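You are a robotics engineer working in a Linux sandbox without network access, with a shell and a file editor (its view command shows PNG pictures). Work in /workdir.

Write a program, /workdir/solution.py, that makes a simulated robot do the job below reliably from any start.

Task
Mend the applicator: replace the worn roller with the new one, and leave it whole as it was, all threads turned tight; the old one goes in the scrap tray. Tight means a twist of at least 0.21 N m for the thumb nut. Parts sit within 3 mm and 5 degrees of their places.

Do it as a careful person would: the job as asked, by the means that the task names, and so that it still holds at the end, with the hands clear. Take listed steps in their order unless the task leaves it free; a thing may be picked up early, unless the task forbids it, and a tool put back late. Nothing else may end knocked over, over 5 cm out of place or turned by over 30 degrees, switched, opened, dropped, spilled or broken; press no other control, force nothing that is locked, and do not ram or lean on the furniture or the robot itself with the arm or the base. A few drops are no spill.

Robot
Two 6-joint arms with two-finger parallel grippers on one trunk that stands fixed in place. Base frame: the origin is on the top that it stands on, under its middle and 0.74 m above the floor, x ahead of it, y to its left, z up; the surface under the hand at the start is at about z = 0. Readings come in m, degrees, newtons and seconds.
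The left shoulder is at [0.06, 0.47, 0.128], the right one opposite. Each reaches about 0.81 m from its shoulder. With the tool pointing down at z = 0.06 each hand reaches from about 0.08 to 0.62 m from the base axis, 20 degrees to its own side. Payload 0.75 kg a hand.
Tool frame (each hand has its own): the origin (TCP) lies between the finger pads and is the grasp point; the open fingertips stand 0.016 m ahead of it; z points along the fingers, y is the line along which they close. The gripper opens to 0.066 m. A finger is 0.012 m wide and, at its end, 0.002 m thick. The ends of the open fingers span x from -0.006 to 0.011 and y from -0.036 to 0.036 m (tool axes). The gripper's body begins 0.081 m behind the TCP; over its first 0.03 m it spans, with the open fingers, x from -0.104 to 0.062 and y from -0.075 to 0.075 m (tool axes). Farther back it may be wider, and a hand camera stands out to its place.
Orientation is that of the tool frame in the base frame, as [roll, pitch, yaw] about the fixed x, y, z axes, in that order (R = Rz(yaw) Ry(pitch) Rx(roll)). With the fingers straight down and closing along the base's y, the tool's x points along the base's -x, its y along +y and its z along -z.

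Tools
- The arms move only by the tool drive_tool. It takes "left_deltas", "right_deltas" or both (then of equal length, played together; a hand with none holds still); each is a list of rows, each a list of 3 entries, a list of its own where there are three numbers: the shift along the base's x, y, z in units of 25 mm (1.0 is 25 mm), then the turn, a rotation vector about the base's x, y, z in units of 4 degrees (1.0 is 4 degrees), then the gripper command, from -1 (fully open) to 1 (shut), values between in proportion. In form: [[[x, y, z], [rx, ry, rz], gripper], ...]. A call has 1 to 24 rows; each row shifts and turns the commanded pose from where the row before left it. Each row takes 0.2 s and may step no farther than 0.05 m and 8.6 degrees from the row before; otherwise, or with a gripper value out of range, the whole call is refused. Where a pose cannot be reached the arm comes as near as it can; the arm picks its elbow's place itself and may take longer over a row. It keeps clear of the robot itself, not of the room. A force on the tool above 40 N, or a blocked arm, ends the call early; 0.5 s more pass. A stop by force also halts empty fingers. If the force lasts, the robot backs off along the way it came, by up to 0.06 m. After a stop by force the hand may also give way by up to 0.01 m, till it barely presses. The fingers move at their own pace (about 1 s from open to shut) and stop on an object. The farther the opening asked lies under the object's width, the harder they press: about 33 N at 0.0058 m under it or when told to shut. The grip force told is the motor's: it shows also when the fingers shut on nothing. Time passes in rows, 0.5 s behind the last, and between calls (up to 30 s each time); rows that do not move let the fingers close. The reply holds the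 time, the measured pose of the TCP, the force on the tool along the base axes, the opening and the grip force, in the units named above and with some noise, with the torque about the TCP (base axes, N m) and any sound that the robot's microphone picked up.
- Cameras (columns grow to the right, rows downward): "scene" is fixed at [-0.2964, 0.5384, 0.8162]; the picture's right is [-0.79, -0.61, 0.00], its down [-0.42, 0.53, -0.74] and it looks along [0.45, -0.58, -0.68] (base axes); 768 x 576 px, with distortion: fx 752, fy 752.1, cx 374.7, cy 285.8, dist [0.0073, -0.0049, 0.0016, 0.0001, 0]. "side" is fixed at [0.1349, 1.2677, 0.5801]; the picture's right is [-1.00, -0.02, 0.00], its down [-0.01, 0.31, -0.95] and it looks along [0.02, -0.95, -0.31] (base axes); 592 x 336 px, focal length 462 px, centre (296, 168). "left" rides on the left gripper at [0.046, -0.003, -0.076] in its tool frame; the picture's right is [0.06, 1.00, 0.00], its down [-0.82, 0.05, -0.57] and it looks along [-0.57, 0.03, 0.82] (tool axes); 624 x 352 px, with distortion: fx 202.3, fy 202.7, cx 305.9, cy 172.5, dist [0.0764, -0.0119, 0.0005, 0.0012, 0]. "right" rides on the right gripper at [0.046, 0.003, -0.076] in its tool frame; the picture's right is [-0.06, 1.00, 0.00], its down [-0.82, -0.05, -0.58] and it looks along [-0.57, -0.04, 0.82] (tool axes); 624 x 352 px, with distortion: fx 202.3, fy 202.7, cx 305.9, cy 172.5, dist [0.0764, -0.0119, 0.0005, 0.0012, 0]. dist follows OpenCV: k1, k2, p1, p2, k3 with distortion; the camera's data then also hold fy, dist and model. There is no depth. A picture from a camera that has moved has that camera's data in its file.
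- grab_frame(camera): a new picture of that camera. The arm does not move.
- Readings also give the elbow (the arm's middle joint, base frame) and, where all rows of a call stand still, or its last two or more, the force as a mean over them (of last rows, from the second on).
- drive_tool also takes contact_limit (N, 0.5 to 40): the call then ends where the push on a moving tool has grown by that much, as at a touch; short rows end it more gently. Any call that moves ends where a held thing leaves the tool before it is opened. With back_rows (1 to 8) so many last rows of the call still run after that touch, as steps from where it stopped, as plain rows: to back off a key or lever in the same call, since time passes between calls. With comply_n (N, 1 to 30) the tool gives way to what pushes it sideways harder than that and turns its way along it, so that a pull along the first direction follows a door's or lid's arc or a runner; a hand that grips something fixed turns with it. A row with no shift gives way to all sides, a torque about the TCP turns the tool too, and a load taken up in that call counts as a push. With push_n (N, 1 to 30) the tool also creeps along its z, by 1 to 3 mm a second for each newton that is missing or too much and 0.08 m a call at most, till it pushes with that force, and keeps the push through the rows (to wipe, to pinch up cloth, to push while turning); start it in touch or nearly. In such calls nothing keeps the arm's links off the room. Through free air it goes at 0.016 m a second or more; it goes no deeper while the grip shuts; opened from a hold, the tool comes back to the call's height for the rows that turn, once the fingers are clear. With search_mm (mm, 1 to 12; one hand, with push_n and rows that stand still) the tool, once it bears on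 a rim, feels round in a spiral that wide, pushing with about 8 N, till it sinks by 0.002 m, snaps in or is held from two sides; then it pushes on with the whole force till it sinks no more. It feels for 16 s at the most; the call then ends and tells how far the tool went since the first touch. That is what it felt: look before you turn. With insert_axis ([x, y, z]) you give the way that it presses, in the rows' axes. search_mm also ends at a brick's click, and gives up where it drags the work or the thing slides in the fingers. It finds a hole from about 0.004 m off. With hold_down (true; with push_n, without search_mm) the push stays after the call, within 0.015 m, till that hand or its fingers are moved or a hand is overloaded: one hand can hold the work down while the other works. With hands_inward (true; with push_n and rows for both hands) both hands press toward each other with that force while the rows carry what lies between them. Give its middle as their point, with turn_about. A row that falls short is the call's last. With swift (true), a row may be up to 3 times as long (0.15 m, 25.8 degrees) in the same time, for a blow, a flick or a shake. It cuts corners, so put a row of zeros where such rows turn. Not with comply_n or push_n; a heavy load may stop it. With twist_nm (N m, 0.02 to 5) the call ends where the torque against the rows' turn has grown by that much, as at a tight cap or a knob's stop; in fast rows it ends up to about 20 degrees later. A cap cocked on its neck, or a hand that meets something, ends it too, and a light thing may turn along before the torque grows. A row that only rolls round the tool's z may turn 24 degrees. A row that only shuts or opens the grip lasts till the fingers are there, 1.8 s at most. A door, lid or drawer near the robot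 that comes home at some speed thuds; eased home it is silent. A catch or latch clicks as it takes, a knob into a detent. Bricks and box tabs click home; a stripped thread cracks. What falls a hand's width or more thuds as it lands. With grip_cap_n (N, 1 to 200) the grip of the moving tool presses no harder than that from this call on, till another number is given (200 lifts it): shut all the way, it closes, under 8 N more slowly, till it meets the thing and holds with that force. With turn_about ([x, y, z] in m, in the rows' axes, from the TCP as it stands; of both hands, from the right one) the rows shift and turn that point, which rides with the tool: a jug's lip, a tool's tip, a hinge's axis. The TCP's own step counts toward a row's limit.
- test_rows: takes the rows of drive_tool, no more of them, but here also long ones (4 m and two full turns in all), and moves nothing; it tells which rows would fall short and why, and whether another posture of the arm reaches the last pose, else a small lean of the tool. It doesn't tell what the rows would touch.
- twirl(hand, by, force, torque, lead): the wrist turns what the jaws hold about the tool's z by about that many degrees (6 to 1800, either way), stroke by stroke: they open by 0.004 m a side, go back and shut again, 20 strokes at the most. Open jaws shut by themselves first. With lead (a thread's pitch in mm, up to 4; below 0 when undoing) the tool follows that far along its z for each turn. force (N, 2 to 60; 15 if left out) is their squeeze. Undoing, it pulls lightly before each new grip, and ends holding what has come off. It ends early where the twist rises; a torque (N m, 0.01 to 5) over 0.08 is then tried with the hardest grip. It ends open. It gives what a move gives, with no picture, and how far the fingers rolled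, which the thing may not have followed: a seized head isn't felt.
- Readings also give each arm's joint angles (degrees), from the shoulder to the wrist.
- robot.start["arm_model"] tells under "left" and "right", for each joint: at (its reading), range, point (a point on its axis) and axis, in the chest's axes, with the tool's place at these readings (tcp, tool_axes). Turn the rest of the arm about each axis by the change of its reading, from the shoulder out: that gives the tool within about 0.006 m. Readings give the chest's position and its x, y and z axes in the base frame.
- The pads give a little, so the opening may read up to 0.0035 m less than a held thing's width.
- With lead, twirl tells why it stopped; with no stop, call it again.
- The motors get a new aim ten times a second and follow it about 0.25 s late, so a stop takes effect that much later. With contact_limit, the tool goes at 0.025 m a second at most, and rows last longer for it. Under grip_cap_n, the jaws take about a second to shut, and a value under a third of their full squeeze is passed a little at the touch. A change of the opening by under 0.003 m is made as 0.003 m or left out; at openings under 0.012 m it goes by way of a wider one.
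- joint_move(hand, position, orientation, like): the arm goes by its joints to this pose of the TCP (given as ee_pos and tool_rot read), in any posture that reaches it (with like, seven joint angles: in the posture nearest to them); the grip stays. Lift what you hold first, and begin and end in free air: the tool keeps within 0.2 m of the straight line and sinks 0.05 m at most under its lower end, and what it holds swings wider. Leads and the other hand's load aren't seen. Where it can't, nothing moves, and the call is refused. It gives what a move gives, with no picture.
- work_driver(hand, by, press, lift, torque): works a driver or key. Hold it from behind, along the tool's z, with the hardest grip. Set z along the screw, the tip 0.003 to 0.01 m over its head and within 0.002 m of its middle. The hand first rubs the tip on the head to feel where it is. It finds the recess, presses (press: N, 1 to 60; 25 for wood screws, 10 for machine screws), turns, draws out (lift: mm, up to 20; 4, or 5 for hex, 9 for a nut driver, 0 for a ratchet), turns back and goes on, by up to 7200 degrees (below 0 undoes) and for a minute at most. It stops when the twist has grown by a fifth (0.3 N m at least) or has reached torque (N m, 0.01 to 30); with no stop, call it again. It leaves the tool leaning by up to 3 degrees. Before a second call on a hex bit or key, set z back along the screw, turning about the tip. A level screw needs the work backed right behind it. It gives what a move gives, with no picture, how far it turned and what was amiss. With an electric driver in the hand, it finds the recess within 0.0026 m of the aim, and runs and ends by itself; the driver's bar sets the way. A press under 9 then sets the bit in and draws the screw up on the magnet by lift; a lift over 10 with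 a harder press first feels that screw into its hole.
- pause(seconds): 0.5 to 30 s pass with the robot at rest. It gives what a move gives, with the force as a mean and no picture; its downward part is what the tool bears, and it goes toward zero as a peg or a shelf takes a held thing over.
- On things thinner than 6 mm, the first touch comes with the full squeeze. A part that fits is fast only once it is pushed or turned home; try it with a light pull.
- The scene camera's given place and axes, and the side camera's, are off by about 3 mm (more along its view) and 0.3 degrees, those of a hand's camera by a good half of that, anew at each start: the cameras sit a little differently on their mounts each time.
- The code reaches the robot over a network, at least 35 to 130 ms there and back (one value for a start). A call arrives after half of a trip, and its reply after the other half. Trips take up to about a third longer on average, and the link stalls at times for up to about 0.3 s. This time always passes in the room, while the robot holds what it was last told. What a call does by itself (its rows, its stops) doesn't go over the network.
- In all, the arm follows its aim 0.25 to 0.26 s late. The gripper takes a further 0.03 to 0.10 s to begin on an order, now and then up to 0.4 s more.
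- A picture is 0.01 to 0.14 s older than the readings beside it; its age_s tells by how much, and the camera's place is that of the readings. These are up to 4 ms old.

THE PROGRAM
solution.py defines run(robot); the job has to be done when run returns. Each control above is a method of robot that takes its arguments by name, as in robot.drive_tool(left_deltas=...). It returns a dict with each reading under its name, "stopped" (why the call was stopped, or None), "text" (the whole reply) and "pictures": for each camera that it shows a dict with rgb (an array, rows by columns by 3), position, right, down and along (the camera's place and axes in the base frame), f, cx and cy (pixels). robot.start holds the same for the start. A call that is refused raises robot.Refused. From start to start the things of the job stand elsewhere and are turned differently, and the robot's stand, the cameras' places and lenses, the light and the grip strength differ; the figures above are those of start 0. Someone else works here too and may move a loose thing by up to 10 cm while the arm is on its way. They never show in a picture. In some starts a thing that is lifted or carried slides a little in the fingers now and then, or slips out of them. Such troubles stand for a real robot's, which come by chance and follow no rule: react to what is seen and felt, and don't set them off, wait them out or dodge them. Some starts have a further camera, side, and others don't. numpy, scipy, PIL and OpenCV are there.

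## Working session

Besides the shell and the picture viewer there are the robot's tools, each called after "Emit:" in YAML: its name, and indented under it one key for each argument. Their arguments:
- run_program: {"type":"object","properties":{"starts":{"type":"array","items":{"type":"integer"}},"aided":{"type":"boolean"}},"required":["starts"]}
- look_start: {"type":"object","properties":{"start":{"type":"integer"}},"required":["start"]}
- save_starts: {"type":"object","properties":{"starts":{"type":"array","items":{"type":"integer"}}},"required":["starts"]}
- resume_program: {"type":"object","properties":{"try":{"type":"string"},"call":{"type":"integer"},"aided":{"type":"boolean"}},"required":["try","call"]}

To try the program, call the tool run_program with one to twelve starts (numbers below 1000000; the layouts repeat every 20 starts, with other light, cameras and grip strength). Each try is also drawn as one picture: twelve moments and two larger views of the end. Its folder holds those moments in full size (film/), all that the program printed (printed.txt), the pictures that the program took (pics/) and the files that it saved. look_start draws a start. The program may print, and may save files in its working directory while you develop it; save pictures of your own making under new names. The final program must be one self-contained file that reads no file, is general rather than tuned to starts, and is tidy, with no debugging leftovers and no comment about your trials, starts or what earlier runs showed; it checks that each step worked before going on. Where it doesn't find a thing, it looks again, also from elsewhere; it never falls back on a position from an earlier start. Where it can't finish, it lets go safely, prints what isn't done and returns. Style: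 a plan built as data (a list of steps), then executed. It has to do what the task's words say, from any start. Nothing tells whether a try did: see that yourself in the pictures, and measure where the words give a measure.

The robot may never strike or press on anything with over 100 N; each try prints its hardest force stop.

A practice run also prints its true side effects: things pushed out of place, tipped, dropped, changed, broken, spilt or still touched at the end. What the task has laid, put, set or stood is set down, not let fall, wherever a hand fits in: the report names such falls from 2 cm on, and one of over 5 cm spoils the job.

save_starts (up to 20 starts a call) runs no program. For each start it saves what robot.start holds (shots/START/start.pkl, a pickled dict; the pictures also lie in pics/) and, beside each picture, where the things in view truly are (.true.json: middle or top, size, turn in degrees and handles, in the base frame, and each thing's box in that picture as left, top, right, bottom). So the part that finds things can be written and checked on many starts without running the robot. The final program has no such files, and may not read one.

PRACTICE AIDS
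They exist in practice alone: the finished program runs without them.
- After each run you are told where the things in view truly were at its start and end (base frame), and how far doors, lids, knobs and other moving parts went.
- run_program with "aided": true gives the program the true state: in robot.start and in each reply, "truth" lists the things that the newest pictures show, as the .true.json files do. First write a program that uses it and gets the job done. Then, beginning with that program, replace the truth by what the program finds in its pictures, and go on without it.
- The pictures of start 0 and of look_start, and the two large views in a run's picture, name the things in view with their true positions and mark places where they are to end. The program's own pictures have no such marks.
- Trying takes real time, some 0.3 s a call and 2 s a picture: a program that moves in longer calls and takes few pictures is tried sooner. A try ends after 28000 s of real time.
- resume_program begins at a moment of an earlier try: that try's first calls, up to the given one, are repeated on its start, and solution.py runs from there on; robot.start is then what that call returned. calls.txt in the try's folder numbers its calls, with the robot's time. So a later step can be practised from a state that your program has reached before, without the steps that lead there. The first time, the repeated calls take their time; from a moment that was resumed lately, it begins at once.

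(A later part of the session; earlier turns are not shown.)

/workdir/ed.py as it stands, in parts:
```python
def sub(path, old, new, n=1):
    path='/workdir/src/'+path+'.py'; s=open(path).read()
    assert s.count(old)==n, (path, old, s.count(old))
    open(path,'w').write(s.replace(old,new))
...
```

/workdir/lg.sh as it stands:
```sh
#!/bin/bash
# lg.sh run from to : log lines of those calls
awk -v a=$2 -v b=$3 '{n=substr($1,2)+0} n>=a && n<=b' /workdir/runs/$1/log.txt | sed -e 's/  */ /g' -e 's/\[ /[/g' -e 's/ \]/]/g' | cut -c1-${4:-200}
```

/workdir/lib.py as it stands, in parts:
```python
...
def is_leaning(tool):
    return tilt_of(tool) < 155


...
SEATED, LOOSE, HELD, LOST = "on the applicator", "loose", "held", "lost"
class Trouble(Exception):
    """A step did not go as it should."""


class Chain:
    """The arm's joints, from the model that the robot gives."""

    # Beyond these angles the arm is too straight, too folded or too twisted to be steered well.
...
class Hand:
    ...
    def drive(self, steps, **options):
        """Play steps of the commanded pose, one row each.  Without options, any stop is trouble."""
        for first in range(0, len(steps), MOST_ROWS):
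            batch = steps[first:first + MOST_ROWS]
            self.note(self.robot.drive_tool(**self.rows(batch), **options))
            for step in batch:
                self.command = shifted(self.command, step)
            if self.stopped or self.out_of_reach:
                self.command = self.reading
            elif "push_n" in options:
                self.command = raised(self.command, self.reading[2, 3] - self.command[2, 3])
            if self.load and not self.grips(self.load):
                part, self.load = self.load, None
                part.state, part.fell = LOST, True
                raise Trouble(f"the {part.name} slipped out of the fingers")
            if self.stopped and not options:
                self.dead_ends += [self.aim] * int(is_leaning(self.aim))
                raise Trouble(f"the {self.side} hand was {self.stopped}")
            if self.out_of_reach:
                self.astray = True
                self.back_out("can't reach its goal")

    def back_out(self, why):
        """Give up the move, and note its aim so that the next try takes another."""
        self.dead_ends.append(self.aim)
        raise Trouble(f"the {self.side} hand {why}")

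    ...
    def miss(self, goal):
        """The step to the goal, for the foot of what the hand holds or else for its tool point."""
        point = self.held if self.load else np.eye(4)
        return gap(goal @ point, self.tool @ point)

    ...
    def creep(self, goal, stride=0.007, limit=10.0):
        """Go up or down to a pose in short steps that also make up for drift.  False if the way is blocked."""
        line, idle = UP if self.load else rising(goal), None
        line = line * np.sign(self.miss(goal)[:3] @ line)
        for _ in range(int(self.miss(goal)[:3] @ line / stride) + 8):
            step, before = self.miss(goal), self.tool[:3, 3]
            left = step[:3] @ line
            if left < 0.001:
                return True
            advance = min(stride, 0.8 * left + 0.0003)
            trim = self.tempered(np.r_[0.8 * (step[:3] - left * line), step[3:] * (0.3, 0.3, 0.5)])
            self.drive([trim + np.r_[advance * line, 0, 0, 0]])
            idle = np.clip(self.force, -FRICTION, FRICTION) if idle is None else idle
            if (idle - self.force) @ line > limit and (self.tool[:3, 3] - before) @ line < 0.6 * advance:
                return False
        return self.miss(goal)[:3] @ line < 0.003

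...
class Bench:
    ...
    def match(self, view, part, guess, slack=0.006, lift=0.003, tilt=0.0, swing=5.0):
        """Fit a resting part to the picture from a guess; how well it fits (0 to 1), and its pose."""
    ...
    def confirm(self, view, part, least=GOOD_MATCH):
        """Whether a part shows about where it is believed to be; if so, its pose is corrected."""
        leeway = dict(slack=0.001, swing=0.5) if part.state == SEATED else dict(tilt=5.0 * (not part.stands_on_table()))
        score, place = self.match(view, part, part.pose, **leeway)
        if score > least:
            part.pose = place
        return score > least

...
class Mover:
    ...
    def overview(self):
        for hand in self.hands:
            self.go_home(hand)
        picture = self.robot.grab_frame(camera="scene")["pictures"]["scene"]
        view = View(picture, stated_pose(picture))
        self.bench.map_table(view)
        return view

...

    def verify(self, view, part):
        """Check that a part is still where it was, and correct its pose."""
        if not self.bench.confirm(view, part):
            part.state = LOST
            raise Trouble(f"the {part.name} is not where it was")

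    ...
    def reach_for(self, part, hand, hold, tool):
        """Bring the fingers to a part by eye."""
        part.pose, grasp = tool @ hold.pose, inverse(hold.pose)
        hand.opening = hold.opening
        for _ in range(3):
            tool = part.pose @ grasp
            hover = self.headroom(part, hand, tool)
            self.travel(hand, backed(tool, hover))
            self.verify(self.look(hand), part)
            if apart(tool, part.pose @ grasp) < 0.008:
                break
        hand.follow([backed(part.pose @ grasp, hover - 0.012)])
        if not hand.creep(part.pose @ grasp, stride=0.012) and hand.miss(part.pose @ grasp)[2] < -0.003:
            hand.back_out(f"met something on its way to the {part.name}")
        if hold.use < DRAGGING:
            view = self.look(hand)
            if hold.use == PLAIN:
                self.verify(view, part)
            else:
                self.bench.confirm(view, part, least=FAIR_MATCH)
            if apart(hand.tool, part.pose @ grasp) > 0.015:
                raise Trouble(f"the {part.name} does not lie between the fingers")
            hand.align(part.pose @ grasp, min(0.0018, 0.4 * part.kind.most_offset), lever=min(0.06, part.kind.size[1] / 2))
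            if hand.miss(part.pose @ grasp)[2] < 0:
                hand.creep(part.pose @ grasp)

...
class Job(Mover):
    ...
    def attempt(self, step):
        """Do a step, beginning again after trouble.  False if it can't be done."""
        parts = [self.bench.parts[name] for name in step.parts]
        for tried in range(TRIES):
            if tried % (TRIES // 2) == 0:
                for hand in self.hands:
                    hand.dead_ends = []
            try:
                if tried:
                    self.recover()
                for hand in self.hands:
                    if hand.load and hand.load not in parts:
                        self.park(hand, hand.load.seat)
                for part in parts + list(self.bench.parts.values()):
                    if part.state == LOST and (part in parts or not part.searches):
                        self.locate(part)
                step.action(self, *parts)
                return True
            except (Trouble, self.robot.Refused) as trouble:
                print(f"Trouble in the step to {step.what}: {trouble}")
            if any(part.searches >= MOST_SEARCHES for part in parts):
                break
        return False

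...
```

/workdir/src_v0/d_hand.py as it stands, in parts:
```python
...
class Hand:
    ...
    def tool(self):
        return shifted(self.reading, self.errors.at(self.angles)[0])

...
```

```bash
cd /workdir && ./lg.sh 021_start62 564 790 170 | grep -v "sight\|travel" | head -60; ls runs/021_start62 runs/021_start62/film
```

```text
[564 701] confirm new roller True 145 1.00 ag 0.93 at [-4.3 -240.2 0.] d [0. 0. 0. -0. -0. -0.] | true [-3 -236 28] d [-1.2 1. 0.] tilt 0.0/0 yaw 31.0
[564 701] === drop second nut
[564 701] reach_for second nut r use 0 cost 0.0 open 0.053 lean 0 askew 0 tilt 0
[566 709] confirm second nut True 78 0.95 ag 0.99 at [296. -434. 2.8] d [0. -0.8 0.8 -0. 0. 0.] | true [297 -426 9] d [-1. -2.8 2.8] tilt 0.0/0 yaw -91.0
[570 713] creep True 3 miss [0.3 -0.3 -0.1 -0.3 0.2 -0.] r tool [295.7 -433.7 23.4] yaw 93 lean 0.4 q6 -84 lag [-0.4 2. 1.3] w 0.0528 F [0.5 -0.4 2.1] T 0.01
[571 713] confirm second nut True 92 0.86 ag 0.99 at [295.9 -434.2 2.2] d [-0. -0.2 -0.6 -0. -0. 0.] | true [297 -426 9] d [-1. -3. 2.2] tilt 0.0/0 yaw -91.0
[571 713] creep True 0 miss [0.2 -0.6 -0.7 -0.4 0.2 0.] r tool [295.7 -433.5 23.3] yaw 93 lean 0.4 q6 -84 lag [-0.4 2. 1.3] w 0.0528 F [0.5 -0.4 2.1] T 0.01
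[572 715] take second nut foot [1.4 -0. 20.2] axis [-0.2 0.] r tool [294.9 -432.9 22.3] yaw 93 lean 0.2 q6 -83 lag [0.5 1.4 2.3] w 0.0297 F [2.2 0. 4.5] T 0.02
[575 717] creep True 3 miss [0.1 -0.3 -0.8 0.1 -0.8 -0.] r tool [295.1 -432.6 31.1] yaw 93 lean 0.9 q6 -83 lag [5.1 1.3 7.2] w 0.0297 F [-1. 1.1 -3.2] T -0.02
[577 722] load True 55 0.85 ag 0.98 foot [0.6 -0. 21.3] axis [0.1 0.] d [-0.8 -0. 1.1 0. -0.3 0.] | true [180 -37 117] d [0.3 -0.3 1.3] tilt 0.4/1 yaw -108.0
[577 722] stopover ([296.0, -432.0, 0.0], 0, 0) cpu 0.4
[578 722] !! DROP second nut []
[578 729] T: x: the second nut slipped out of the fingers
[578 729] recover
[583 733] creep True 4 miss [-0.8 -0. 0.4 0.1 -0.5 0.] r tool [297.1 -432.7 150.6] yaw 90 lean 1.1 q6 -80 lag [2.8 0.6 8.3] w 0.0161 F [0.9 -0.3 -3.3] T -0.02
[585 737] hunt second nut 0.0 | true [286 -365 9] d [10.1 -62.9 99.9] tilt 0.4/0 yaw -89.0
[587 745] hunt second nut 0.61 loose [302.9 -314.5 26.8] | true [286 -365 9] d [26. 56.2 17.8] tilt 90.0/0 yaw -89.0
[589 752] hunt second nut 0.0 | true [286 -365 9] d [26. 56.2 17.8] tilt 90.0/0 yaw -89.0
[591 760] hunt second nut 0.0 | true [286 -365 9] d [26. 56.2 17.8] tilt 90.0/0 yaw -89.0
[594 769] hunt second nut 0.53 loose [41.8 -27.7 30.4] | true [180 -37 117] d [-129.6 17.1 -87.1] tilt 93.2/1 yaw -108.0
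[597 777] hunt second nut 0.0 | true [180 -37 117] d [-129.6 17.1 -87.1] tilt 93.2/1 yaw -108.0
[600 785] hunt second nut 0.61 loose [43.5 -25.6 30.8] | true [180 -37 117] d [-127.9 19.3 -86.4] tilt 91.4/1 yaw -108.0
[603 793] hunt second nut 0.44 loose [184.7 -5. 26.7] | true [180 -37 117] d [13.2 36. -87.4] tilt 71.0/1 yaw -108.0
[605 801] hunt second nut 0.0 | true [180 -37 117] d [13.2 36. -87.4] tilt 71.0/1 yaw -108.0
[608 811] hunt second nut 0.0 | true [180 -37 117] d [13.2 36. -87.4] tilt 71.0/1 yaw -108.0
[610 819] hunt second nut 0.0 | true [180 -37 117] d [13.2 36. -87.4] tilt 71.0/1 yaw -108.0
[612 826] hunt second nut 0.0 | true [180 -37 117] d [13.2 36. -87.4] tilt 71.0/1 yaw -108.0
[614 834] hunt second nut 0.0 | true [180 -37 117] d [13.2 36. -87.4] tilt 71.0/1 yaw -108.0
[617 845] hunt second nut 0.0 | true [180 -37 117] d [13.2 36. -87.4] tilt 71.0/1 yaw -108.0
[619 853] hunt second nut 0.44 loose [179.3 -5.8 27.1] | true [180 -37 117] d [7.8 35.1 -87.] tilt 71.1/1 yaw -108.0
[622 866] hunt second nut 0.0 | true [180 -37 117] d [7.8 35.1 -87.] tilt 71.1/1 yaw -108.0
[625 878] hunt second nut 0.0 | true [180 -37 117] d [7.8 35.1 -87.] tilt 71.1/1 yaw -108.0
[627 886] hunt second nut 0.41 loose [209.5 24.6 10.6] | true [180 -37 117] d [31.9 70.9 -98.8] tilt 31.7/1 yaw -108.0
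[629 896] hunt second nut 0.45 loose [163.1 398. 15.2] | true [180 -37 117] d [-24.6 444.7 -101.8] tilt 90.0/1 yaw -108.0
[632 906] hunt second nut 0.37 loose [217.7 36.8 20.9] | true [180 -37 117] d [32.4 72.3 -98.6] tilt 106.4/1 yaw -108.0
[634 915] hunt second nut 0.0 | true [180 -37 117] d [32.4 72.3 -98.6] tilt 106.4/1 yaw -108.0
[637 924] hunt second nut 0.0 | true [180 -37 117] d [32.4 72.3 -98.6] tilt 106.4/1 yaw -108.0
[640 932] hunt second nut 0.0 | true [180 -37 117] d [32.4 72.3 -98.6] tilt 106.4/1 yaw -108.0
[640 932] T: x: the second nut is nowhere to be seen
[640 932] recover
[642 943] hunt second nut 0.0 | true [180 -37 117] d [32.4 72.3 -98.6] tilt 106.4/1 yaw -108.0
[644 951] hunt second nut 0.0 | true [180 -37 117] d [32.4 72.3 -98.6] tilt 106.4/1 yaw -108.0
[646 961] hunt second nut 0.0 | true [180 -37 117] d [32.4 72.3 -98.6] tilt 106.4/1 yaw -108.0
[648 969] hunt second nut 0.0 | true [180 -37 117] d [32.4 72.3 -98.6] tilt 106.4/1 yaw -108.0
[651 981] hunt second nut 0.0 | true [180 -37 117] d [32.4 72.3 -98.6] tilt 106.4/1 yaw -108.0
[654 992] hunt second nut 0.0 | true [180 -37 117] d [32.4 72.3 -98.6] tilt 106.4/1 yaw -108.0
[657 1002] hunt second nut 0.0 | true [180 -37 117] d [32.4 72.3 -98.6] tilt 106.4/1 yaw -108.0
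[660 1016] hunt second nut 0.0 | true [180 -37 117] d [32.4 72.3 -98.6] tilt 106.4/1 yaw -108.0
[663 1027] hunt second nut 0.0 | true [180 -37 117] d [32.4 72.3 -98.6] tilt 106.4/1 yaw -108.0
[666 1037] hunt second nut 0.0 | true [180 -37 117] d [32.4 72.3 -98.6] tilt 106.4/1 yaw -108.0
[669 1045] hunt second nut 0.0 | true [180 -37 117] d [32.4 72.3 -98.6] tilt 106.4/1 yaw -108.0
[673 1055] hunt second nut 0.0 | true [180 -37 117] d [32.4 72.3 -98.6] tilt 106.4/1 yaw -108.0
[677 1065] hunt second nut 0.0 | true [180 -37 117] d [32.4 72.3 -98.6] tilt 106.4/1 yaw -108.0
[681 1075] hunt second nut 0.0 | true [180 -37 117] d [32.4 72.3 -98.6] tilt 106.4/1 yaw -108.0
[685 1085] hunt second nut 0.0 | true [180 -37 117] d [32.4 72.3 -98.6] tilt 106.4/1 yaw -108.0
[685 1085] T: x: the second nut is nowhere to be seen
[685 1085] recover
[688 1097] hunt second nut 0.0 | true [180 -37 117] d [32.4 72.3 -98.6] tilt 106.4/1 yaw -108.0
[690 1107] hunt second nut 0.0 | true [180 -37 117] d [32.4 72.3 -98.6] tilt 106.4/1 yaw -108.0
[692 1118] hunt second nut 0.0 | true [180 -37 117] d [32.4 72.3 -98.6] tilt 106.4/1 yaw -108.0
runs/021_start62:
calls.txt
cases.pkl
film
film.png
log.pkl
log.txt
pics
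printed.txt
solution.py

runs/021_start62/film:
00_0s.png
01_41s.png
02_95s.png
03_157s.png
04_242s.png
05_370s.png
06_514s.png
07_668s.png
08_801s.png
09_961s.png
10_1181s.png
11_1415s.png
```

```bash
cd /workdir && ./lg.sh 021_start70 249 300 200 | grep -v "sight" | head -70
```

```text
[249 315] confirm worn roller True 148 0.98 ag 0.96 at [20.6 -108.8 -1.2] d [0.1 -0.5 -1.2 0. -0. 0.] | true [29 -104 28] d [0.1 -0.4 -1.2] tilt 0.0/0 yaw 154.0
[249 315] === drop new roller
[250 315] reach_for new roller r use 0 cost 0.0 open 0.064 lean 0 askew 0 tilt 0
[251 324] travel miss [-0.8 5. 4.7 1.2 -0.1 0.1] r tool [130. 90.5 93.4] yaw -69 lean 1.2 q6 152 lag [-0.8 5. 4.8] w 0.0639 F [-1.7 -11. -2.2] T 0.0
[252 324] confirm new roller True 140 0.97 ag 0.91 at [130.4 94. -0.2] d [1.3 -1.5 -1.2 0. -0. -0.] | true [138 98 28] d [1. 0.4 -0.2] tilt 0.0/0 yaw -102.0
[256 328] creep True 3 miss [0.4 -0.6 1.4 0.8 -0.1 0.3] r tool [130. 94.6 42.4] yaw -69 lean 0.8 q6 152 lag [-2.2 5.9 19.5] w 0.0639 F [2.5 14.1 -0.2] T 0.02
[257 328] confirm new roller True 175 0.88 ag 0.93 at [130.3 94.9 0.4] d [-0.1 0.8 0.6 -0. -0. 0.] | true [138 98 28] d [0.9 1.3 0.4] tilt 0.0/0 yaw -102.0
[258 331] take new roller foot [0.1 0. 42.8] axis [-0.6 -0.] r tool [130.2 95.2 43.2] yaw -69 lean 0.7 q6 152 lag [-2.2 6. 19.2] w 0.041 F [1.7 8.3 -0.7] T 0.05
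[260 333] creep True 2 miss [0. -0.3 -1.6 0. -0. -0.] r tool [130.2 95.5 52.9] yaw -69 lean 0.7 q6 152 lag [-1.9 6.9 19.2] w 0.041 F [-1.2 -5.2 -3.1] T 0.02
[261 333] !! DROP new roller []
[261 338] T: x: the new roller slipped out of the fingers
[261 338] recover
[265 341] creep True 3 miss [0.3 -0.7 0.9 0.3 -0.1 -0.1] r tool [129.1 8.9 182.5] yaw -33 lean 3.5 q6 115 lag [1.1 1. 5.5] w 0.016 F [-1.2 -8.4 -2.9] T 0.0
[266 345] travel miss [-3. -1.5 3. 0.3 -0.7 -0.1] r tool [252.9 -360.4 247.1] yaw 0 lean 0.7 q6 30 lag [-3. -1.5 3.1] w 0.016 F [3.3 1.4 1.7] T 0.01
[268 350] travel miss [0.3 -1.2 8.6 -0.8 -0.3 -0.3] l tool [153.4 -17.1 181.4] yaw -122 lean 0.9 q6 43 lag [0.3 -1.2 8.6] w 0.066 F [-1.9 8.4 -2.7] T 0.0
[269 350] hunt new roller 0.9 loose [24.2 72.5 20.9] | true [5 81 21] d [0.1 -0. -0.] tilt 90.0/90 yaw 82.0
[272 358] travel miss [2.2 -2.8 7.2 -1.2 0.3 0.2] l tool [-5.7 154.3 182.8] yaw 16 lean 1.2 q6 -116 lag [2.3 -2.7 7.1] w 0.066 F [1.2 3.7 -1.7] T 0.01
[273 358] hunt new roller 0.94 loose [24.2 72.9 20.9] | true [5 81 21] d [0.1 0.4 0.2] tilt 89.4/90 yaw 82.0
[273 358] make_room new roller
[273 358] T: x: no hand could get at the new roller
[273 358] recover
[275 362] travel miss [1.6 -0.7 8.3 -1.5 0.2 0.] l tool [-5.1 152.7 181.7] yaw -8 lean 1.5 q6 -90 lag [1.6 -0.7 8.2] w 0.066 F [-0.1 -0.4 -2.5] T 0.0
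[276 362] hunt new roller 0.91 loose [24.3 72.9 21.4] | true [5 81 21] d [0.2 0.4 0.7] tilt 89.3/90 yaw 82.0
[278 365] travel miss [-2. -1.6 6. -0.9 0.2 0.2] l tool [-51.4 128.6 184.] yaw 16 lean 0.9 q6 -121 lag [-1.9 -1.6 6.] w 0.066 F [1.9 4.6 -2.1] T 0.0
[279 365] hunt new roller 0.91 loose [24. 73.3 20.9] | true [5 81 21] d [-0.1 0.9 0.3] tilt 89.1/90 yaw 82.0
[279 365] make_room new roller
[279 365] T: x: no hand could get at the new roller
[279 365] recover
[281 369] travel miss [1.4 1.5 8. -1.2 0.2 -0.] l tool [-5.1 150.9 182.1] yaw -8 lean 1.2 q6 -90 lag [1.4 1.6 7.9] w 0.066 F [-1.1 -3.2 1.1] T 0.02
[282 369] hunt new roller 0.93 loose [24.4 72.7 20.9] | true [5 81 21] d [0.4 0.3 0.4] tilt 88.8/90 yaw 82.0
[284 371] travel miss [0.8 0.8 8.7 -1.2 0.3 0.1] l tool [-4. 151.1 181.3] yaw 16 lean 1.3 q6 -114 lag [0.8 0.9 8.6] w 0.066 F [-0.3 -3.2 0.] T 0.02
[285 371] hunt new roller 0.92 loose [23.8 72.9 20.9] | true [5 81 21] d [-0.3 0.4 0.3] tilt 89.2/90 yaw 82.0
[285 371] make_room new roller
[285 371] T: x: no hand could get at the new roller
[285 371] recover
[287 375] travel miss [0.2 0.6 9.7 -1.4 0.3 -0.2] l tool [-4. 151.4 180.3] yaw -8 lean 1.5 q6 -90 lag [0.2 0.7 9.6] w 0.066 F [-0.5 -2.4 -1.4] T 0.02
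[288 375] hunt new roller 0.92 loose [24.4 72.7 20.9] | true [5 81 21] d [0.3 0.3 0.1] tilt 89.7/90 yaw 82.0
[291 383] travel miss [2.2 -0.5 5. -0.7 0.4 0.1] l tool [-55.5 127.3 185.] yaw -164 lean 0.8 q6 58 lag [2.1 -0.4 5.] w 0.066 F [1.4 4.6 -2.5] T 0.03
[292 383] hunt new roller 0.85 loose [24. 71.5 21.9] | true [5 81 21] d [-0.1 -0.9 1.1] tilt 89.5/90 yaw 82.0
[292 383] make_room new roller
[292 383] T: x: no hand could get at the new roller
[292 383] recover
[295 391] travel miss [1.1 -3.9 5.3 -1.1 0. 0.1] l tool [-4.8 154.5 184.6] yaw -9 lean 1.1 q6 -89 lag [1.2 -3.8 5.3] w 0.066 F [0.3 3.6 -2.1] T 0.0
[296 391] hunt new roller 0.9 loose [-31.4 81.5 21.3] | true [5 81 21] d [-0.1 0.7 0.5] tilt 89.5/90 yaw 82.0
[298 394] travel miss [-0.5 -4. 5.9 -0.8 0.2 0.1] l tool [-53.2 131.3 184.1] yaw 16 lean 0.8 q6 -122 lag [-0.5 -4. 5.9] w 0.066 F [0.8 4.2 -2.4] T 0.01
[299 394] hunt new roller 0.91 loose [-31.7 81.5 20.9] | true [5 81 21] d [-0.4 0.7 0.2] tilt 89.4/90 yaw 82.0
[300 394] shut l [-19.5 82.6 31.6] -9 15 left hand would fall short: row 4 (row 4: the arm would meet the robot's body; short by 0.014 m and 0.0 degrees; no clear posture reaches the last pos
[300 394] make_room new roller
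[300 394] T: x: no hand could get at the new roller
[300 394] recover
```

```bash
cd /workdir && ls runs/021_start62/pics | head -5; ls runs/021_start62/pics | grep scene | tail -12; grep -n "" runs/021_start62/calls.txt | sed -n 576,582p | cut -c1-400; cat cv.py | head -40
```

```text
000_left.json
000_left.png
000_right.json
000_right.png
000_scene.json
003_scene.json
003_scene.png
004_scene.json
004_scene.png
652_scene.json
652_scene.png
711_scene.json
711_scene.png
759_scene.json
759_scene.png
820_scene.json
820_scene.png
576:576 711.5 s drive_tool
577:577 712.2 s drive_tool
578:578 713.1 s drive_tool
579:579 713.1 s grab_frame
580:580 715.0 s drive_tool
581:581 715.8 s drive_tool
582:582 716.5 s drive_tool
"""case viewer: cv.py run_start:n,n ...  (re-runs the logged confirm/hunt; shows raw crop + overlay)"""
from t14 import *
ims=[]; box=int(sys.argv[1])
for a in sys.argv[2:]:
    run,ns=a.split(':'); run=run.replace('_','_start'); C=cases(run); L=dev.log('runs/'+run); bare=scene_bare(C,L)
    for c in C:
        if str(c['n']) in ns.split(',') and c['kind']!='load':
            v,b,part=setup(c,L,bare); t=time.time()
            if c['kind']=='confirm':
                part.state=c['state']; p0=part.pose; s,part.pose=b.match(v,part,p0,tilt=5.0*(not part.stands_on_table()))
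            else: s=b.hunt(v,part)
            print(run,c['n'],c['kind'],c['name'],f'{s:.2f} {time.time()-t:.1f}s unsteady {v.unsteady:.1f}',err(c,b,part) if part.pose is not None else '')
            im=geo0.draw(v,[part] if part.pose is not None else [],b.bodies(part),scale=3)
            if box:
                x,y=np.clip(v.pixels(part.middle()),box,v.lens.size-box).astype(int)*3; im=im[y-3*box:y+3*box,x-3*box:x+3*box]; im=cv2.resize(im,(330,330),interpolation=cv2.INTER_AREA)
            else: im=cv2.resize(im,(624,352),interpolation=cv2.INTER_AREA)
            im=im.copy(); cv2.putText(im,f"{run[-2:]} {c['n']} {s:.2f}",(5,20),0,.6,(0,255,255),2); ims.append(im)
mont.mont(ims,'view/m.png',4 if box else 2)
```

View /workdir/runs/021_start62/film/11_1415s.png

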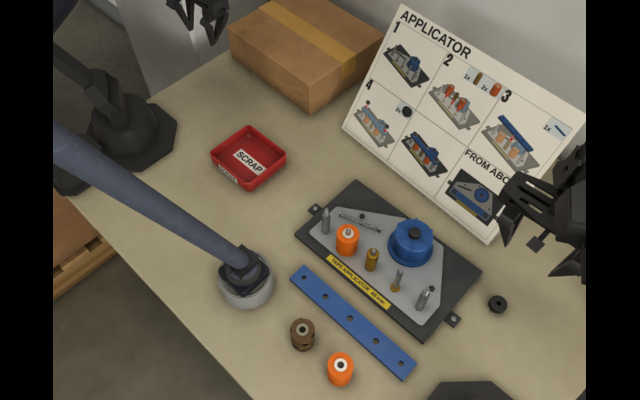

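```bash
cd /workdir && cat > an8.py <<'E'
import sys,glob,re,numpy as np,dev
rows=[]
for run in sys.argv[1:]:
  for d in sorted(glob.glob(f'runs/{run}_start*')):
    try: L=dev.log(d)
    except Exception as e: print(d,e); continue
    for l in open(d+'/log.txt'):
        m=re.match(r'\[(\d+) \d+\]\s+creep (True|False) (\d+) miss.*?\] ([lr]) tool',l)
        if not m: continue
        n,ok,c,s=int(m[1]),m[2]=='True',int(m[3]),{'l':'left','r':'right'}[m[4]]
        if c<2: continue
        try:
            F=np.array([L[i][2][s+'_force'] for i in range(n-c+1,n+1)]); P=np.array([L[i][2][s+'_ee_pos'] for i in range(n-c,n+1)])
        except Exception as e: continue
        sg=np.sign(P[-1,2]-P[0,2]) or -1
        idle=np.clip(F[0,2],-5,5); push=(idle-F[:,2])*sg
        rows.append((ok,sg,push.max(),push[:-1].max(),d[-11:],n))
import collections
for ok in (True,False):
  for sg in (-1,1):
    a=np.array([r[2] for r in rows if r[0]==ok and r[1]==sg]); b=np.array([r[3] for r in rows if r[0]==ok and r[1]==sg])
    if len(a): print(ok,sg,len(a),'max',np.percentile(a,[50,90,99,100]).round(1),'before last',np.percentile(b,[50,90,99,100]).round(1))
print([ (round(r[2],1),r[4],r[5]) for r in sorted(rows,key=lambda r:-r[2]) if r[0] and r[1]<0][:25])
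E
python3 an8.py 020 021; ./lg.sh 021_start61 0 9999 190 | grep -B6 -m3 "!! stop\|!!.*force" | head -50
```

```text
True -1 1017 max [ 0.5  1.9  5.1 10.3] before last [0.1 1.6 3.4 8.2]
True 1 423 max [ 1.2  3.8  6.4 11.2] before last [ 1.1  3.6  6.2 11.2]
False -1 246 max [14.  20.7 25.5 33.2] before last [ 2.6  8.5 12.8 15.4]
False 1 1 max [-3.1 -3.1 -3.1 -3.1] before last [-3.1 -3.1 -3.1 -3.1]
[(np.float64(10.3), '021_start72', 812), (np.float64(9.8), '021_start75', 465), (np.float64(9.8), '021_start61', 577), (np.float64(9.7), '021_start60', 701), (np.float64(8.1), '20_start113', 226), (np.float64(6.9), '20_start123', 224), (np.float64(5.8), '021_start61', 249), (np.float64(5.4), '20_start118', 306), (np.float64(5.2), '021_start68', 871), (np.float64(5.2), '021_start75', 542), (np.float64(5.2), '021_start60', 760), (np.float64(4.8), '021_start67', 420), (np.float64(4.6), '021_start75', 494), (np.float64(4.4), '021_start72', 682), (np.float64(4.3), '20_start114', 332), (np.float64(4.2), '20_start117', 356), (np.float64(4.1), '20_start112', 399), (np.float64(4.1), '021_start66', 107), (np.float64(4.0), '021_start66', 138), (np.float64(4.0), '021_start68', 816), (np.float64(4.0), '021_start70', 114), (np.float64(3.8), '021_start70', 127), (np.float64(3.8), '021_start75', 520), (np.float64(3.7), '20_start114', 38), (np.float64(3.7), '021_start72', 706)]
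[286 389] bare True [-40. -228. 0.] -15
[289 393] T: x: the right hand can't reach its goal
[289 393] recover
[293 396] creep True 4 miss [0.1 1. -0.2 0.3 0.1 -0.2] r tool [-70. -337.6 63.3] yaw 75 lean 10.1 q6 74 lag [-4.6 6.2 7.9] w 0.0399 F [0.3 0.1 -5.8] T 0.04
[294 398] swing right
[296 398] stopover ([-40.0, -228.0, 0.0], 165, 0) cpu 0.4
[298 398] !! stopped in row 8 (right hand): the held thing left the tool; the commanded pose is now the measured one []
--
[393 537] confirm side plate True 311 1.00 ag 0.98 at [-27.8 -202.6 -1.2] d [-0.1 -0.5 -1.2 -0.1 -0.1 -0.6] | true [-28 -203 5] d [-0.1 -0.9 -1.2] tilt 0.1/180 yaw -165.32/-76.0
[393 537] === drop new roller
[393 537] reach_for new roller r use 0 cost 0.0 open 0.064 lean 0 askew 0 tilt 0
[394 543] travel miss [-0.8 2. -6.4 -0.7 0.1 -0.1] r tool [69.6 -234. 103.3] yaw 94 lean 0.7 q6 -8 lag [-0.8 2. -6.4] w 0.0617 F [-0.3 1. 2.5] T 0.04
[395 543] sight r True 293 0.99 jump [-0.1 -0.1 -0.1 0. 0. -0.1]
[395 543] confirm new roller True 112 0.84 ag 0.94 at [70.1 -232.5 -0.5] d [1.3 -0.5 -0.3 -0. -0. 0.] | true [70 -233 28] d [-0.2 -0.9 -0.5] tilt 0.0/0 yaw 70.0
[400 548] !! stopped in row 1 (right hand): the force on the tool passed its limit at 51 N (the readings are from after the stop); the commanded pose is now the measured one []
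--
[400 549] recover
[404 552] creep True 4 miss [0.2 0. -0.6 0.3 -0.1 -0.2] r tool [69.8 -231.1 85.] yaw 97 lean 0.5 q6 -10 lag [0.6 3.4 5.] w 0.0617 F [0.3 -0.2 -3.4] T 0.01
[404 552] reach_for new roller r use 0 cost 0.0 open 0.064 lean 0 askew 0 tilt 0
[405 553] travel miss [-0.5 3.2 5.8 0.9 0. 0.2] r tool [70.6 -235.7 90.8] yaw 92 lean 0.9 q6 -6 lag [-0.5 3.2 5.7] w 0.0617 F [0.5 0.3 -3.1] T -0.05
[406 553] sight r True 306 0.92 jump [0.1 0. 0.3 0.1 -0. 0.]
[406 553] confirm new roller True 121 0.83 ag 0.93 at [70.6 -232.6 -0.8] d [0.4 -0. -0.3 -0. -0. -0.] | true [70 -233 28] d [0.3 -0.9 -0.8] tilt 0.0/0 yaw 70.0
[411 557] !! stopped in row 1 (right hand): the force on the tool passed its limit at 60 N (the readings are from after the stop); the commanded pose is now the measured one []
```

```bash
cd /workdir && cp -r src src_v7 && cat > e1.py <<'E'
from ed import *
sub('d_hand','''    """A step did not go as it should."""
''','''    """A step did not go as it should."""


class Knock(Trouble):
    """Trouble in which things on the bench may have been knocked about."""
''')
sub('d_hand','''raise Trouble(f"the {part.name} slipped out of the fingers")''','''raise Knock(f"the {part.name} slipped out of the fingers")''')
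sub('d_hand','''                self.dead_ends += [self.aim] * int(is_leaning(self.aim))
                raise Trouble(f"the {self.side} hand was {self.stopped}")
''','''                self.back_out(f"was {self.stopped}")
''')
sub('d_hand','''        raise Trouble(f"the {self.side} hand {why}")''','''        raise Knock(f"the {self.side} hand {why}")''')
sub('d_hand','''            if (idle - self.force) @ line > limit and (self.tool[:3, 3] - before) @ line < 0.6 * advance:
                return False
''','''            push, slowed = (idle - self.force) @ line, (self.tool[:3, 3] - before) @ line < 0.6 * advance
            if push > limit + (0 if slowed else 6):
                return False
''')
sub('f_moves','''hand.creep(part.pose @ grasp, stride=0.012) and''','''hand.creep(part.pose @ grasp, stride=0.01) and''')
sub('f_moves','''    def verify(self, view, part):''','''    def take_stock(self):
        """Count as lost every loose part that no longer shows where it was."""
        view = self.overview()
        for part in self.bench.parts.values():
            if part.state == LOOSE and not self.bench.confirm(view, part):
                part.state = LOST

    def verify(self, view, part):''')
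sub('g_job','''        parts = [self.bench.parts[name] for name in step.parts]
''','''        parts, knocked = [self.bench.parts[name] for name in step.parts], False
''')
sub('g_job','''                for part in parts + list(self.bench.parts.values()):
''','''                if knocked:
                    self.take_stock()
                for part in parts + list(self.bench.parts.values()):
''')
sub('g_job','''                print(f"Trouble in the step to {step.what}: {trouble}")
''','''                print(f"Trouble in the step to {step.what}: {trouble}")
                knocked = isinstance(trouble, Knock)
''')
E
PYTHONPATH=. python3 e1.py && python3 build.py && grep -n "dead_ends\|\.aim" src/*.py; cat ed.py build.py
```

```text
src/d_hand.py:129:        self.dead_ends = []
src/d_hand.py:130:        self.aim = self.home = fingers_down((*(self.chain.shoulder * (1, 0.77) + (0.19, 0)), 0.25), 0)
src/d_hand.py:169:        misses = [gap(goal, end) for end in self.dead_ends]
src/d_hand.py:222:        self.dead_ends.append(self.aim)
src/d_hand.py:236:        steps, self.aim = [], goals[-1]
src/f_moves.py:63:        hand.dead_ends += [goal] * (not is_open)
src/g_job.py:218:                    hand.dead_ends = []
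def sub(path, old, new, n=1):
    path='/workdir/src/'+path+'.py'; s=open(path).read()
    assert s.count(old)==n, (path, old, s.count(old))
    open(path,'w').write(s.replace(old,new))
def cut(path, start, end, new):
    path='/workdir/src/'+path+'.py'; s=open(path).read()
    assert s.count(start)==1, (start, s.count(start))
    a=s.index(start); b=s.index(end,a+1) if end else len(s)
    open(path,'w').write(s[:a]+new+s[b:])
import glob,sys
def build(out='/workdir/lib.py'):
    open(out,'w').write(''.join(open(f).read() for f in ORDER()).rstrip('\n')+'\n')
def ORDER():
    return ['/workdir/src/'+n+'.py' for n in open('/workdir/src/order.txt').read().split()]
if __name__=='__main__': build(*sys.argv[1:])
```

```bash
cd /workdir && cat > e2.py <<'E'
from ed import *
sub('d_hand','''                self.back_out(f"was {self.stopped}")
''','''                self.dead_ends += [self.aim] * int(is_leaning(self.aim) or not self.load)
                raise Knock(f"the {self.side} hand was {self.stopped}")
''')
E
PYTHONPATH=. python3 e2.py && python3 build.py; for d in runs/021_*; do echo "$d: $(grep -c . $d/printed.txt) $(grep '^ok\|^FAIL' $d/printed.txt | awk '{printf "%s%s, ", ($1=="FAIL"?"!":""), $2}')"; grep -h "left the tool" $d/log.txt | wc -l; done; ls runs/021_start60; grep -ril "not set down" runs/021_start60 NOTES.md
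```

```text
runs/021_start60: 8 second, first, worn, new, side, 
2
runs/021_start61: 6 side, !new, side, second, worn, 
1
runs/021_start62: 6 side, new, side, new, !second, 
0
runs/021_start63: 3 side, !worn, 
0
runs/021_start64: 7 side, side, first, new, side, new, 
2
runs/021_start65: 9 second, side, worn, worn, second, first, new, side, 
0
runs/021_start66: 3 !worn, !new, 
0
runs/021_start67: 10 new, second, new, new, new, side, second, side, new, 
2
runs/021_start68: 9 side, new, worn, worn, second, side, side, !second, 
0
runs/021_start70: 8 !new, side, first, side, side, first, second, 
2
runs/021_start72: 8 worn, first, first, new, side, first, side, 
0
runs/021_start75: 7 new, second, side, worn, new, worn, 
2
calls.txt
cases.pkl
film
film.png
log.pkl
log.txt
pics
printed.txt
solution.py
```

```bash
cd /workdir && ./lg.sh 021_start68 784 850 210 | grep -v "sight" | head -50
```

```text
[784 1080] confirm side plate True 318 1.00 ag 0.98 at [-16.6 -203.2 -1.2] d [-0.3 0.3 -1.2 -0.1 -0.1 -0.] | true [-20 -194 5] d [1. -2. -1.2] tilt 0.1/0 yaw 30.16/-60.0
[784 1080] === drop second nut
[784 1080] reach_for second nut r use 0 cost 0.0 open 0.053 lean 0 askew 0 tilt 0
[785 1090] travel miss [2.3 -0.4 -1.8 -0.2 -0.7 -0.3] r tool [305.9 -443.2 62.7] yaw 160 lean 0.7 q6 -153 lag [2.3 -0.5 -1.9] w 0.0528 F [-0.5 0. 2.1] T 0.0
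[786 1090] confirm second nut True 76 0.93 ag 0.99 at [308.2 -444.5 1.3] d [0.1 -0.8 -0.6 -0. -0. -0.] | true [305 -436 9] d [0.8 -1.3 1.3] tilt 0.0/0 yaw -24.0
[790 1094] creep True 3 miss [-0.2 0.1 0.1 -0.1 -0.3 0.3] r tool [308.4 -444.6 21.7] yaw 159 lean 0.3 q6 -152 lag [1. 0.2 -0.2] w 0.0528 F [-0.1 -0.6 2.1] T 0.01
[791 1094] confirm second nut True 93 0.85 ag 0.99 at [308.5 -443.5 0.4] d [0.3 0.9 -0.8 0. -0. 0.] | true [305 -436 9] d [1.1 -0.4 0.4] tilt 0.0/0 yaw -24.0
[791 1094] creep True 0 miss [-0.1 0.4 -0.8 -0.2 -0.4 0.5] r tool [308.6 -443.9 21.7] yaw 159 lean 0.5 q6 -152 lag [1. 0.2 -0.2] w 0.0528 F [-0.1 -0.6 2.1] T 0.01
[792 1096] take second nut foot [0.5 0. 20.6] axis [-0.3 -0.] r tool [308.2 -443.2 21.1] yaw 159 lean 0.4 q6 -152 lag [1.4 -0.5 0.5] w 0.0297 F [-0.1 -1. 5.4] T -0.05
[795 1099] creep True 3 miss [0.5 0.2 -0.1 0.1 -0.7 0.] r tool [307.9 -443.3 29.1] yaw 159 lean 0.9 q6 -152 lag [6.3 0.6 6.6] w 0.0297 F [0.2 0. -4.4] T -0.01
[796 1099] !! DROP second nut []
[796 1106] T: x: the second nut slipped out of the fingers
[796 1106] recover
[801 1110] creep True 4 miss [0.4 -0.4 0.6 0.8 -0.5 -0.] r tool [203.6 -120.8 172.4] yaw 91 lean 2.0 q6 -24 lag [2. 0.5 11.3] w 0.0159 F [0.5 1.3 -2.4] T -0.02
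[802 1114] travel miss [-0. 1.1 10.5 1.9 -0.5 0.1] r tool [204. -122.3 179.5] yaw 1 lean 2.0 q6 66 lag [0. 1.1 10.3] w 0.066 F [0.6 1.5 -2.6] T -0.04
[803 1114] hunt second nut 0.82 loose [225.1 -91.6 36.6] | true [281 -365 9] d [-58.2 280.6 18.6] tilt 180.0/0 yaw -98.0
[804 1118] travel miss [2.2 1.6 3.3 0.8 -0. 0.] r tool [222.9 -93.1 186.7] yaw 25 lean 0.8 q6 41 lag [2.2 1.6 3.2] w 0.066 F [-1.9 -3.9 -1.5] T -0.03
[805 1118] hunt second nut 0.78 loose [225.1 -91.5 37.2] | true [281 -365 9] d [-58.3 280.6 19.2] tilt 180.0/0 yaw -98.0
[806 1123] travel miss [-0.9 -0.5 1.2 0.3 -0.2 0.] r tool [251.1 -361.4 248.8] yaw -0 lean 0.4 q6 30 lag [-1. -0.5 1.2] w 0.066 F [2.3 2.1 1.8] T -0.02
[807 1123] reach_for second nut l use 2 cost 0.0115 open 0.053 lean 45 askew 0 tilt 180
[809 1129] travel miss [1.6 -1.6 4.7 -0.6 0.1 0.4] l tool [229.5 -78.7 76.6] yaw -119 lean 44.4 q6 87 lag [1.6 -1.6 4.7] w 0.0531 F [0.4 -1. 1.6] T -0.1
[810 1129] confirm second nut True 43 0.54 ag 0.95 at [226.9 -89.2 35.6] d [1.8 2.3 -1.6 0.1 -0.3 -0.3] | true [281 -365 9] d [-56.5 283. 17.6] tilt 179.7/0 yaw -98.0
[816 1135] creep True 5 miss [-2.2 1.1 -0.8 0.6 0.2 -0.3] l tool [235.2 -79.1 37.2] yaw -118 lean 45.2 q6 94 lag [-5.3 -1.3 1.3] w 0.0528 F [2.3 -1. 5.8] T -0.09
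[817 1135] confirm second nut True 55 0.67 ag 0.90 at [225.8 -90.4 34.8] d [-1.1 -1.2 -0.8 2.2 -0.3 0.] | true [281 -365 9] d [-57.5 282.1 16.8] tilt 177.7/0 yaw -98.0
[823 1141] align 6 miss [-3.3 -0.8 -0.5 2.6 0. -0.8]
[823 1141] creep True 0 miss [-3.3 -0.8 -0.5 2.6 0. -0.8] l tool [235.2 -78.4 36.6] yaw -118 lean 45.0 q6 94 lag [-10.7 -2.7 2.3] w 0.0531 F [3. -0.3 6.6] T -0.05
[824 1143] T: x: the left hand missed the second nut
[824 1143] recover
[830 1148] creep True 5 miss [0.2 2.2 -2.5 -0.7 -0. 0.6] l tool [240.6 -78.2 69.] yaw -117 lean 44.2 q6 87 lag [3.9 -2.6 22.3] w 0.033 F [3.8 -5.6 -2.8] T -0.13
[831 1154] travel miss [-0.5 1.4 2.1 -0.3 -0.6 0.1] l tool [250.6 360.5 247.9] yaw -0 lean 0.7 q6 -30 lag [-0.5 1.4 2.1] w 0.033 F [2.4 -2. 0.7] T 0.0
[832 1157] travel miss [1.6 0.1 3.2 1.1 -0.2 -0.4] r tool [224.3 -90.1 186.8] yaw -28 lean 1.1 q6 94 lag [1.6 0.1 3.1] w 0.066 F [-2.5 -5. -1.9] T 0.02
[833 1157] hunt second nut 0.84 loose [229.3 -101.2 36.9] | true [227 -94 25] d [0. 0.1 2.9] tilt 179.0/180 yaw -142.0
[834 1161] travel miss [0.7 -1.1 9.1 1.7 -0.5 0.3] r tool [228.7 -99.9 180.9] yaw -4 lean 1.8 q6 69 lag [0.7 -1.1 8.9] w 0.066 F [3.3 6.2 2.4] T 0.02
[835 1161] hunt second nut 0.84 loose [229.5 -101.4 36.9] | true [227 -94 25] d [0.1 -0.3 2.9] tilt 180.0/180 yaw -142.0
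[835 1161] make_room second nut
[835 1161] T: x: no hand could get at the second nut
[835 1161] recover
[836 1164] travel miss [0.5 -0.9 9.1 1.6 -0.5 0.2] r tool [229. -100.5 180.9] yaw -0 lean 1.7 q6 65 lag [0.5 -0.9 8.9] w 0.066 F [2.3 4.1 -0.1] T -0.03
[837 1164] hunt second nut 0.87 loose [229.4 -101.4 36.9] | true [227 -94 25] d [-0. -0.3 2.9] tilt 180.0/180 yaw -142.0
[838 1168] travel miss [0.3 -0.2 8.5 1.7 -0.4 0.2] r tool [229. -101.2 181.5] yaw 25 lean 1.8 q6 40 lag [0.3 -0.2 8.4] w 0.066 F [1.3 1.9 0.2] T -0.01
[839 1168] hunt second nut 0.83 loose [229.1 -101.7 38.3] | true [227 -94 25] d [-0.2 -0.5 4.3] tilt 179.7/180 yaw -142.0
[839 1168] make_room second nut
[839 1168] T: x: no hand could get at the second nut
[839 1168] recover
[840 1172] travel miss [0.5 -0.8 8.3 1.6 -0.7 -0.4] r tool [228.6 -100.9 181.7] yaw 0 lean 1.8 q6 64 lag [0.5 -0.8 8.2] w 0.066 F [2.9 4.2 0.6] T 0.02
[841 1172] hunt second nut 0.88 loose [229.2 -101.4 38.5] | true [227 -94 25] d [-0.3 -0.2 4.5] tilt 179.6/180 yaw -142.0
[842 1176] travel miss [-1. -0.5 8.5 1.5 -0.3 0.1] r tool [230.1 -100.9 181.5] yaw 25 lean 1.5 q6 40 lag [-1. -0.4 8.4] w 0.066 F [2.4 5.7 1.4] T -0.01
[843 1176] hunt second nut 0.85 loose [229. -101.8 39.2] | true [227 -94 25] d [-0.3 -0.6 5.2] tilt 179.7/180 yaw -142.0
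[843 1176] make_room second nut
[843 1176] T: x: no hand could get at the second nut
```

```bash
cd /workdir && grep -n "not where it was" runs/021_start72/log.txt | cut -c1-100; grep -n "T:" runs/021_start64/log.txt | cut -c1-120
```

```text
300:[453 581] T: x: the first nut is not where it was
313:[465 600] T: x: the first nut is not where it was
326:[477 619] T: x: the first nut is not where it was
339:[489 638] T: x: the first nut is not where it was
352:[501 657] T: x: the first nut is not where it was
135:[239 323] T: x: the side plate slipped out of the fingers
197:[316 408] T: x: the side plate slipped out of the fingers
239:[364 474] T: x: the first nut slipped out of the fingers
254:[380 497] T: x: the first nut is not where it was
271:[406 529] T: x: the right hand missed the first nut
283:[419 542] T: x: no hand could get at the first nut
349:[513 655] T: x: the first nut slipped out of the fingers
452:[659 810] T: x: the first nut can't be brought to its place
511:[734 907] T: x: the new roller slipped out of the fingers
557:[790 987] T: x: the side plate slipped out of the fingers
621:[865 1078] T: x: the new roller slipped out of the fingers
643:[893 1113] T: x: the new roller slipped out of the fingers
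```

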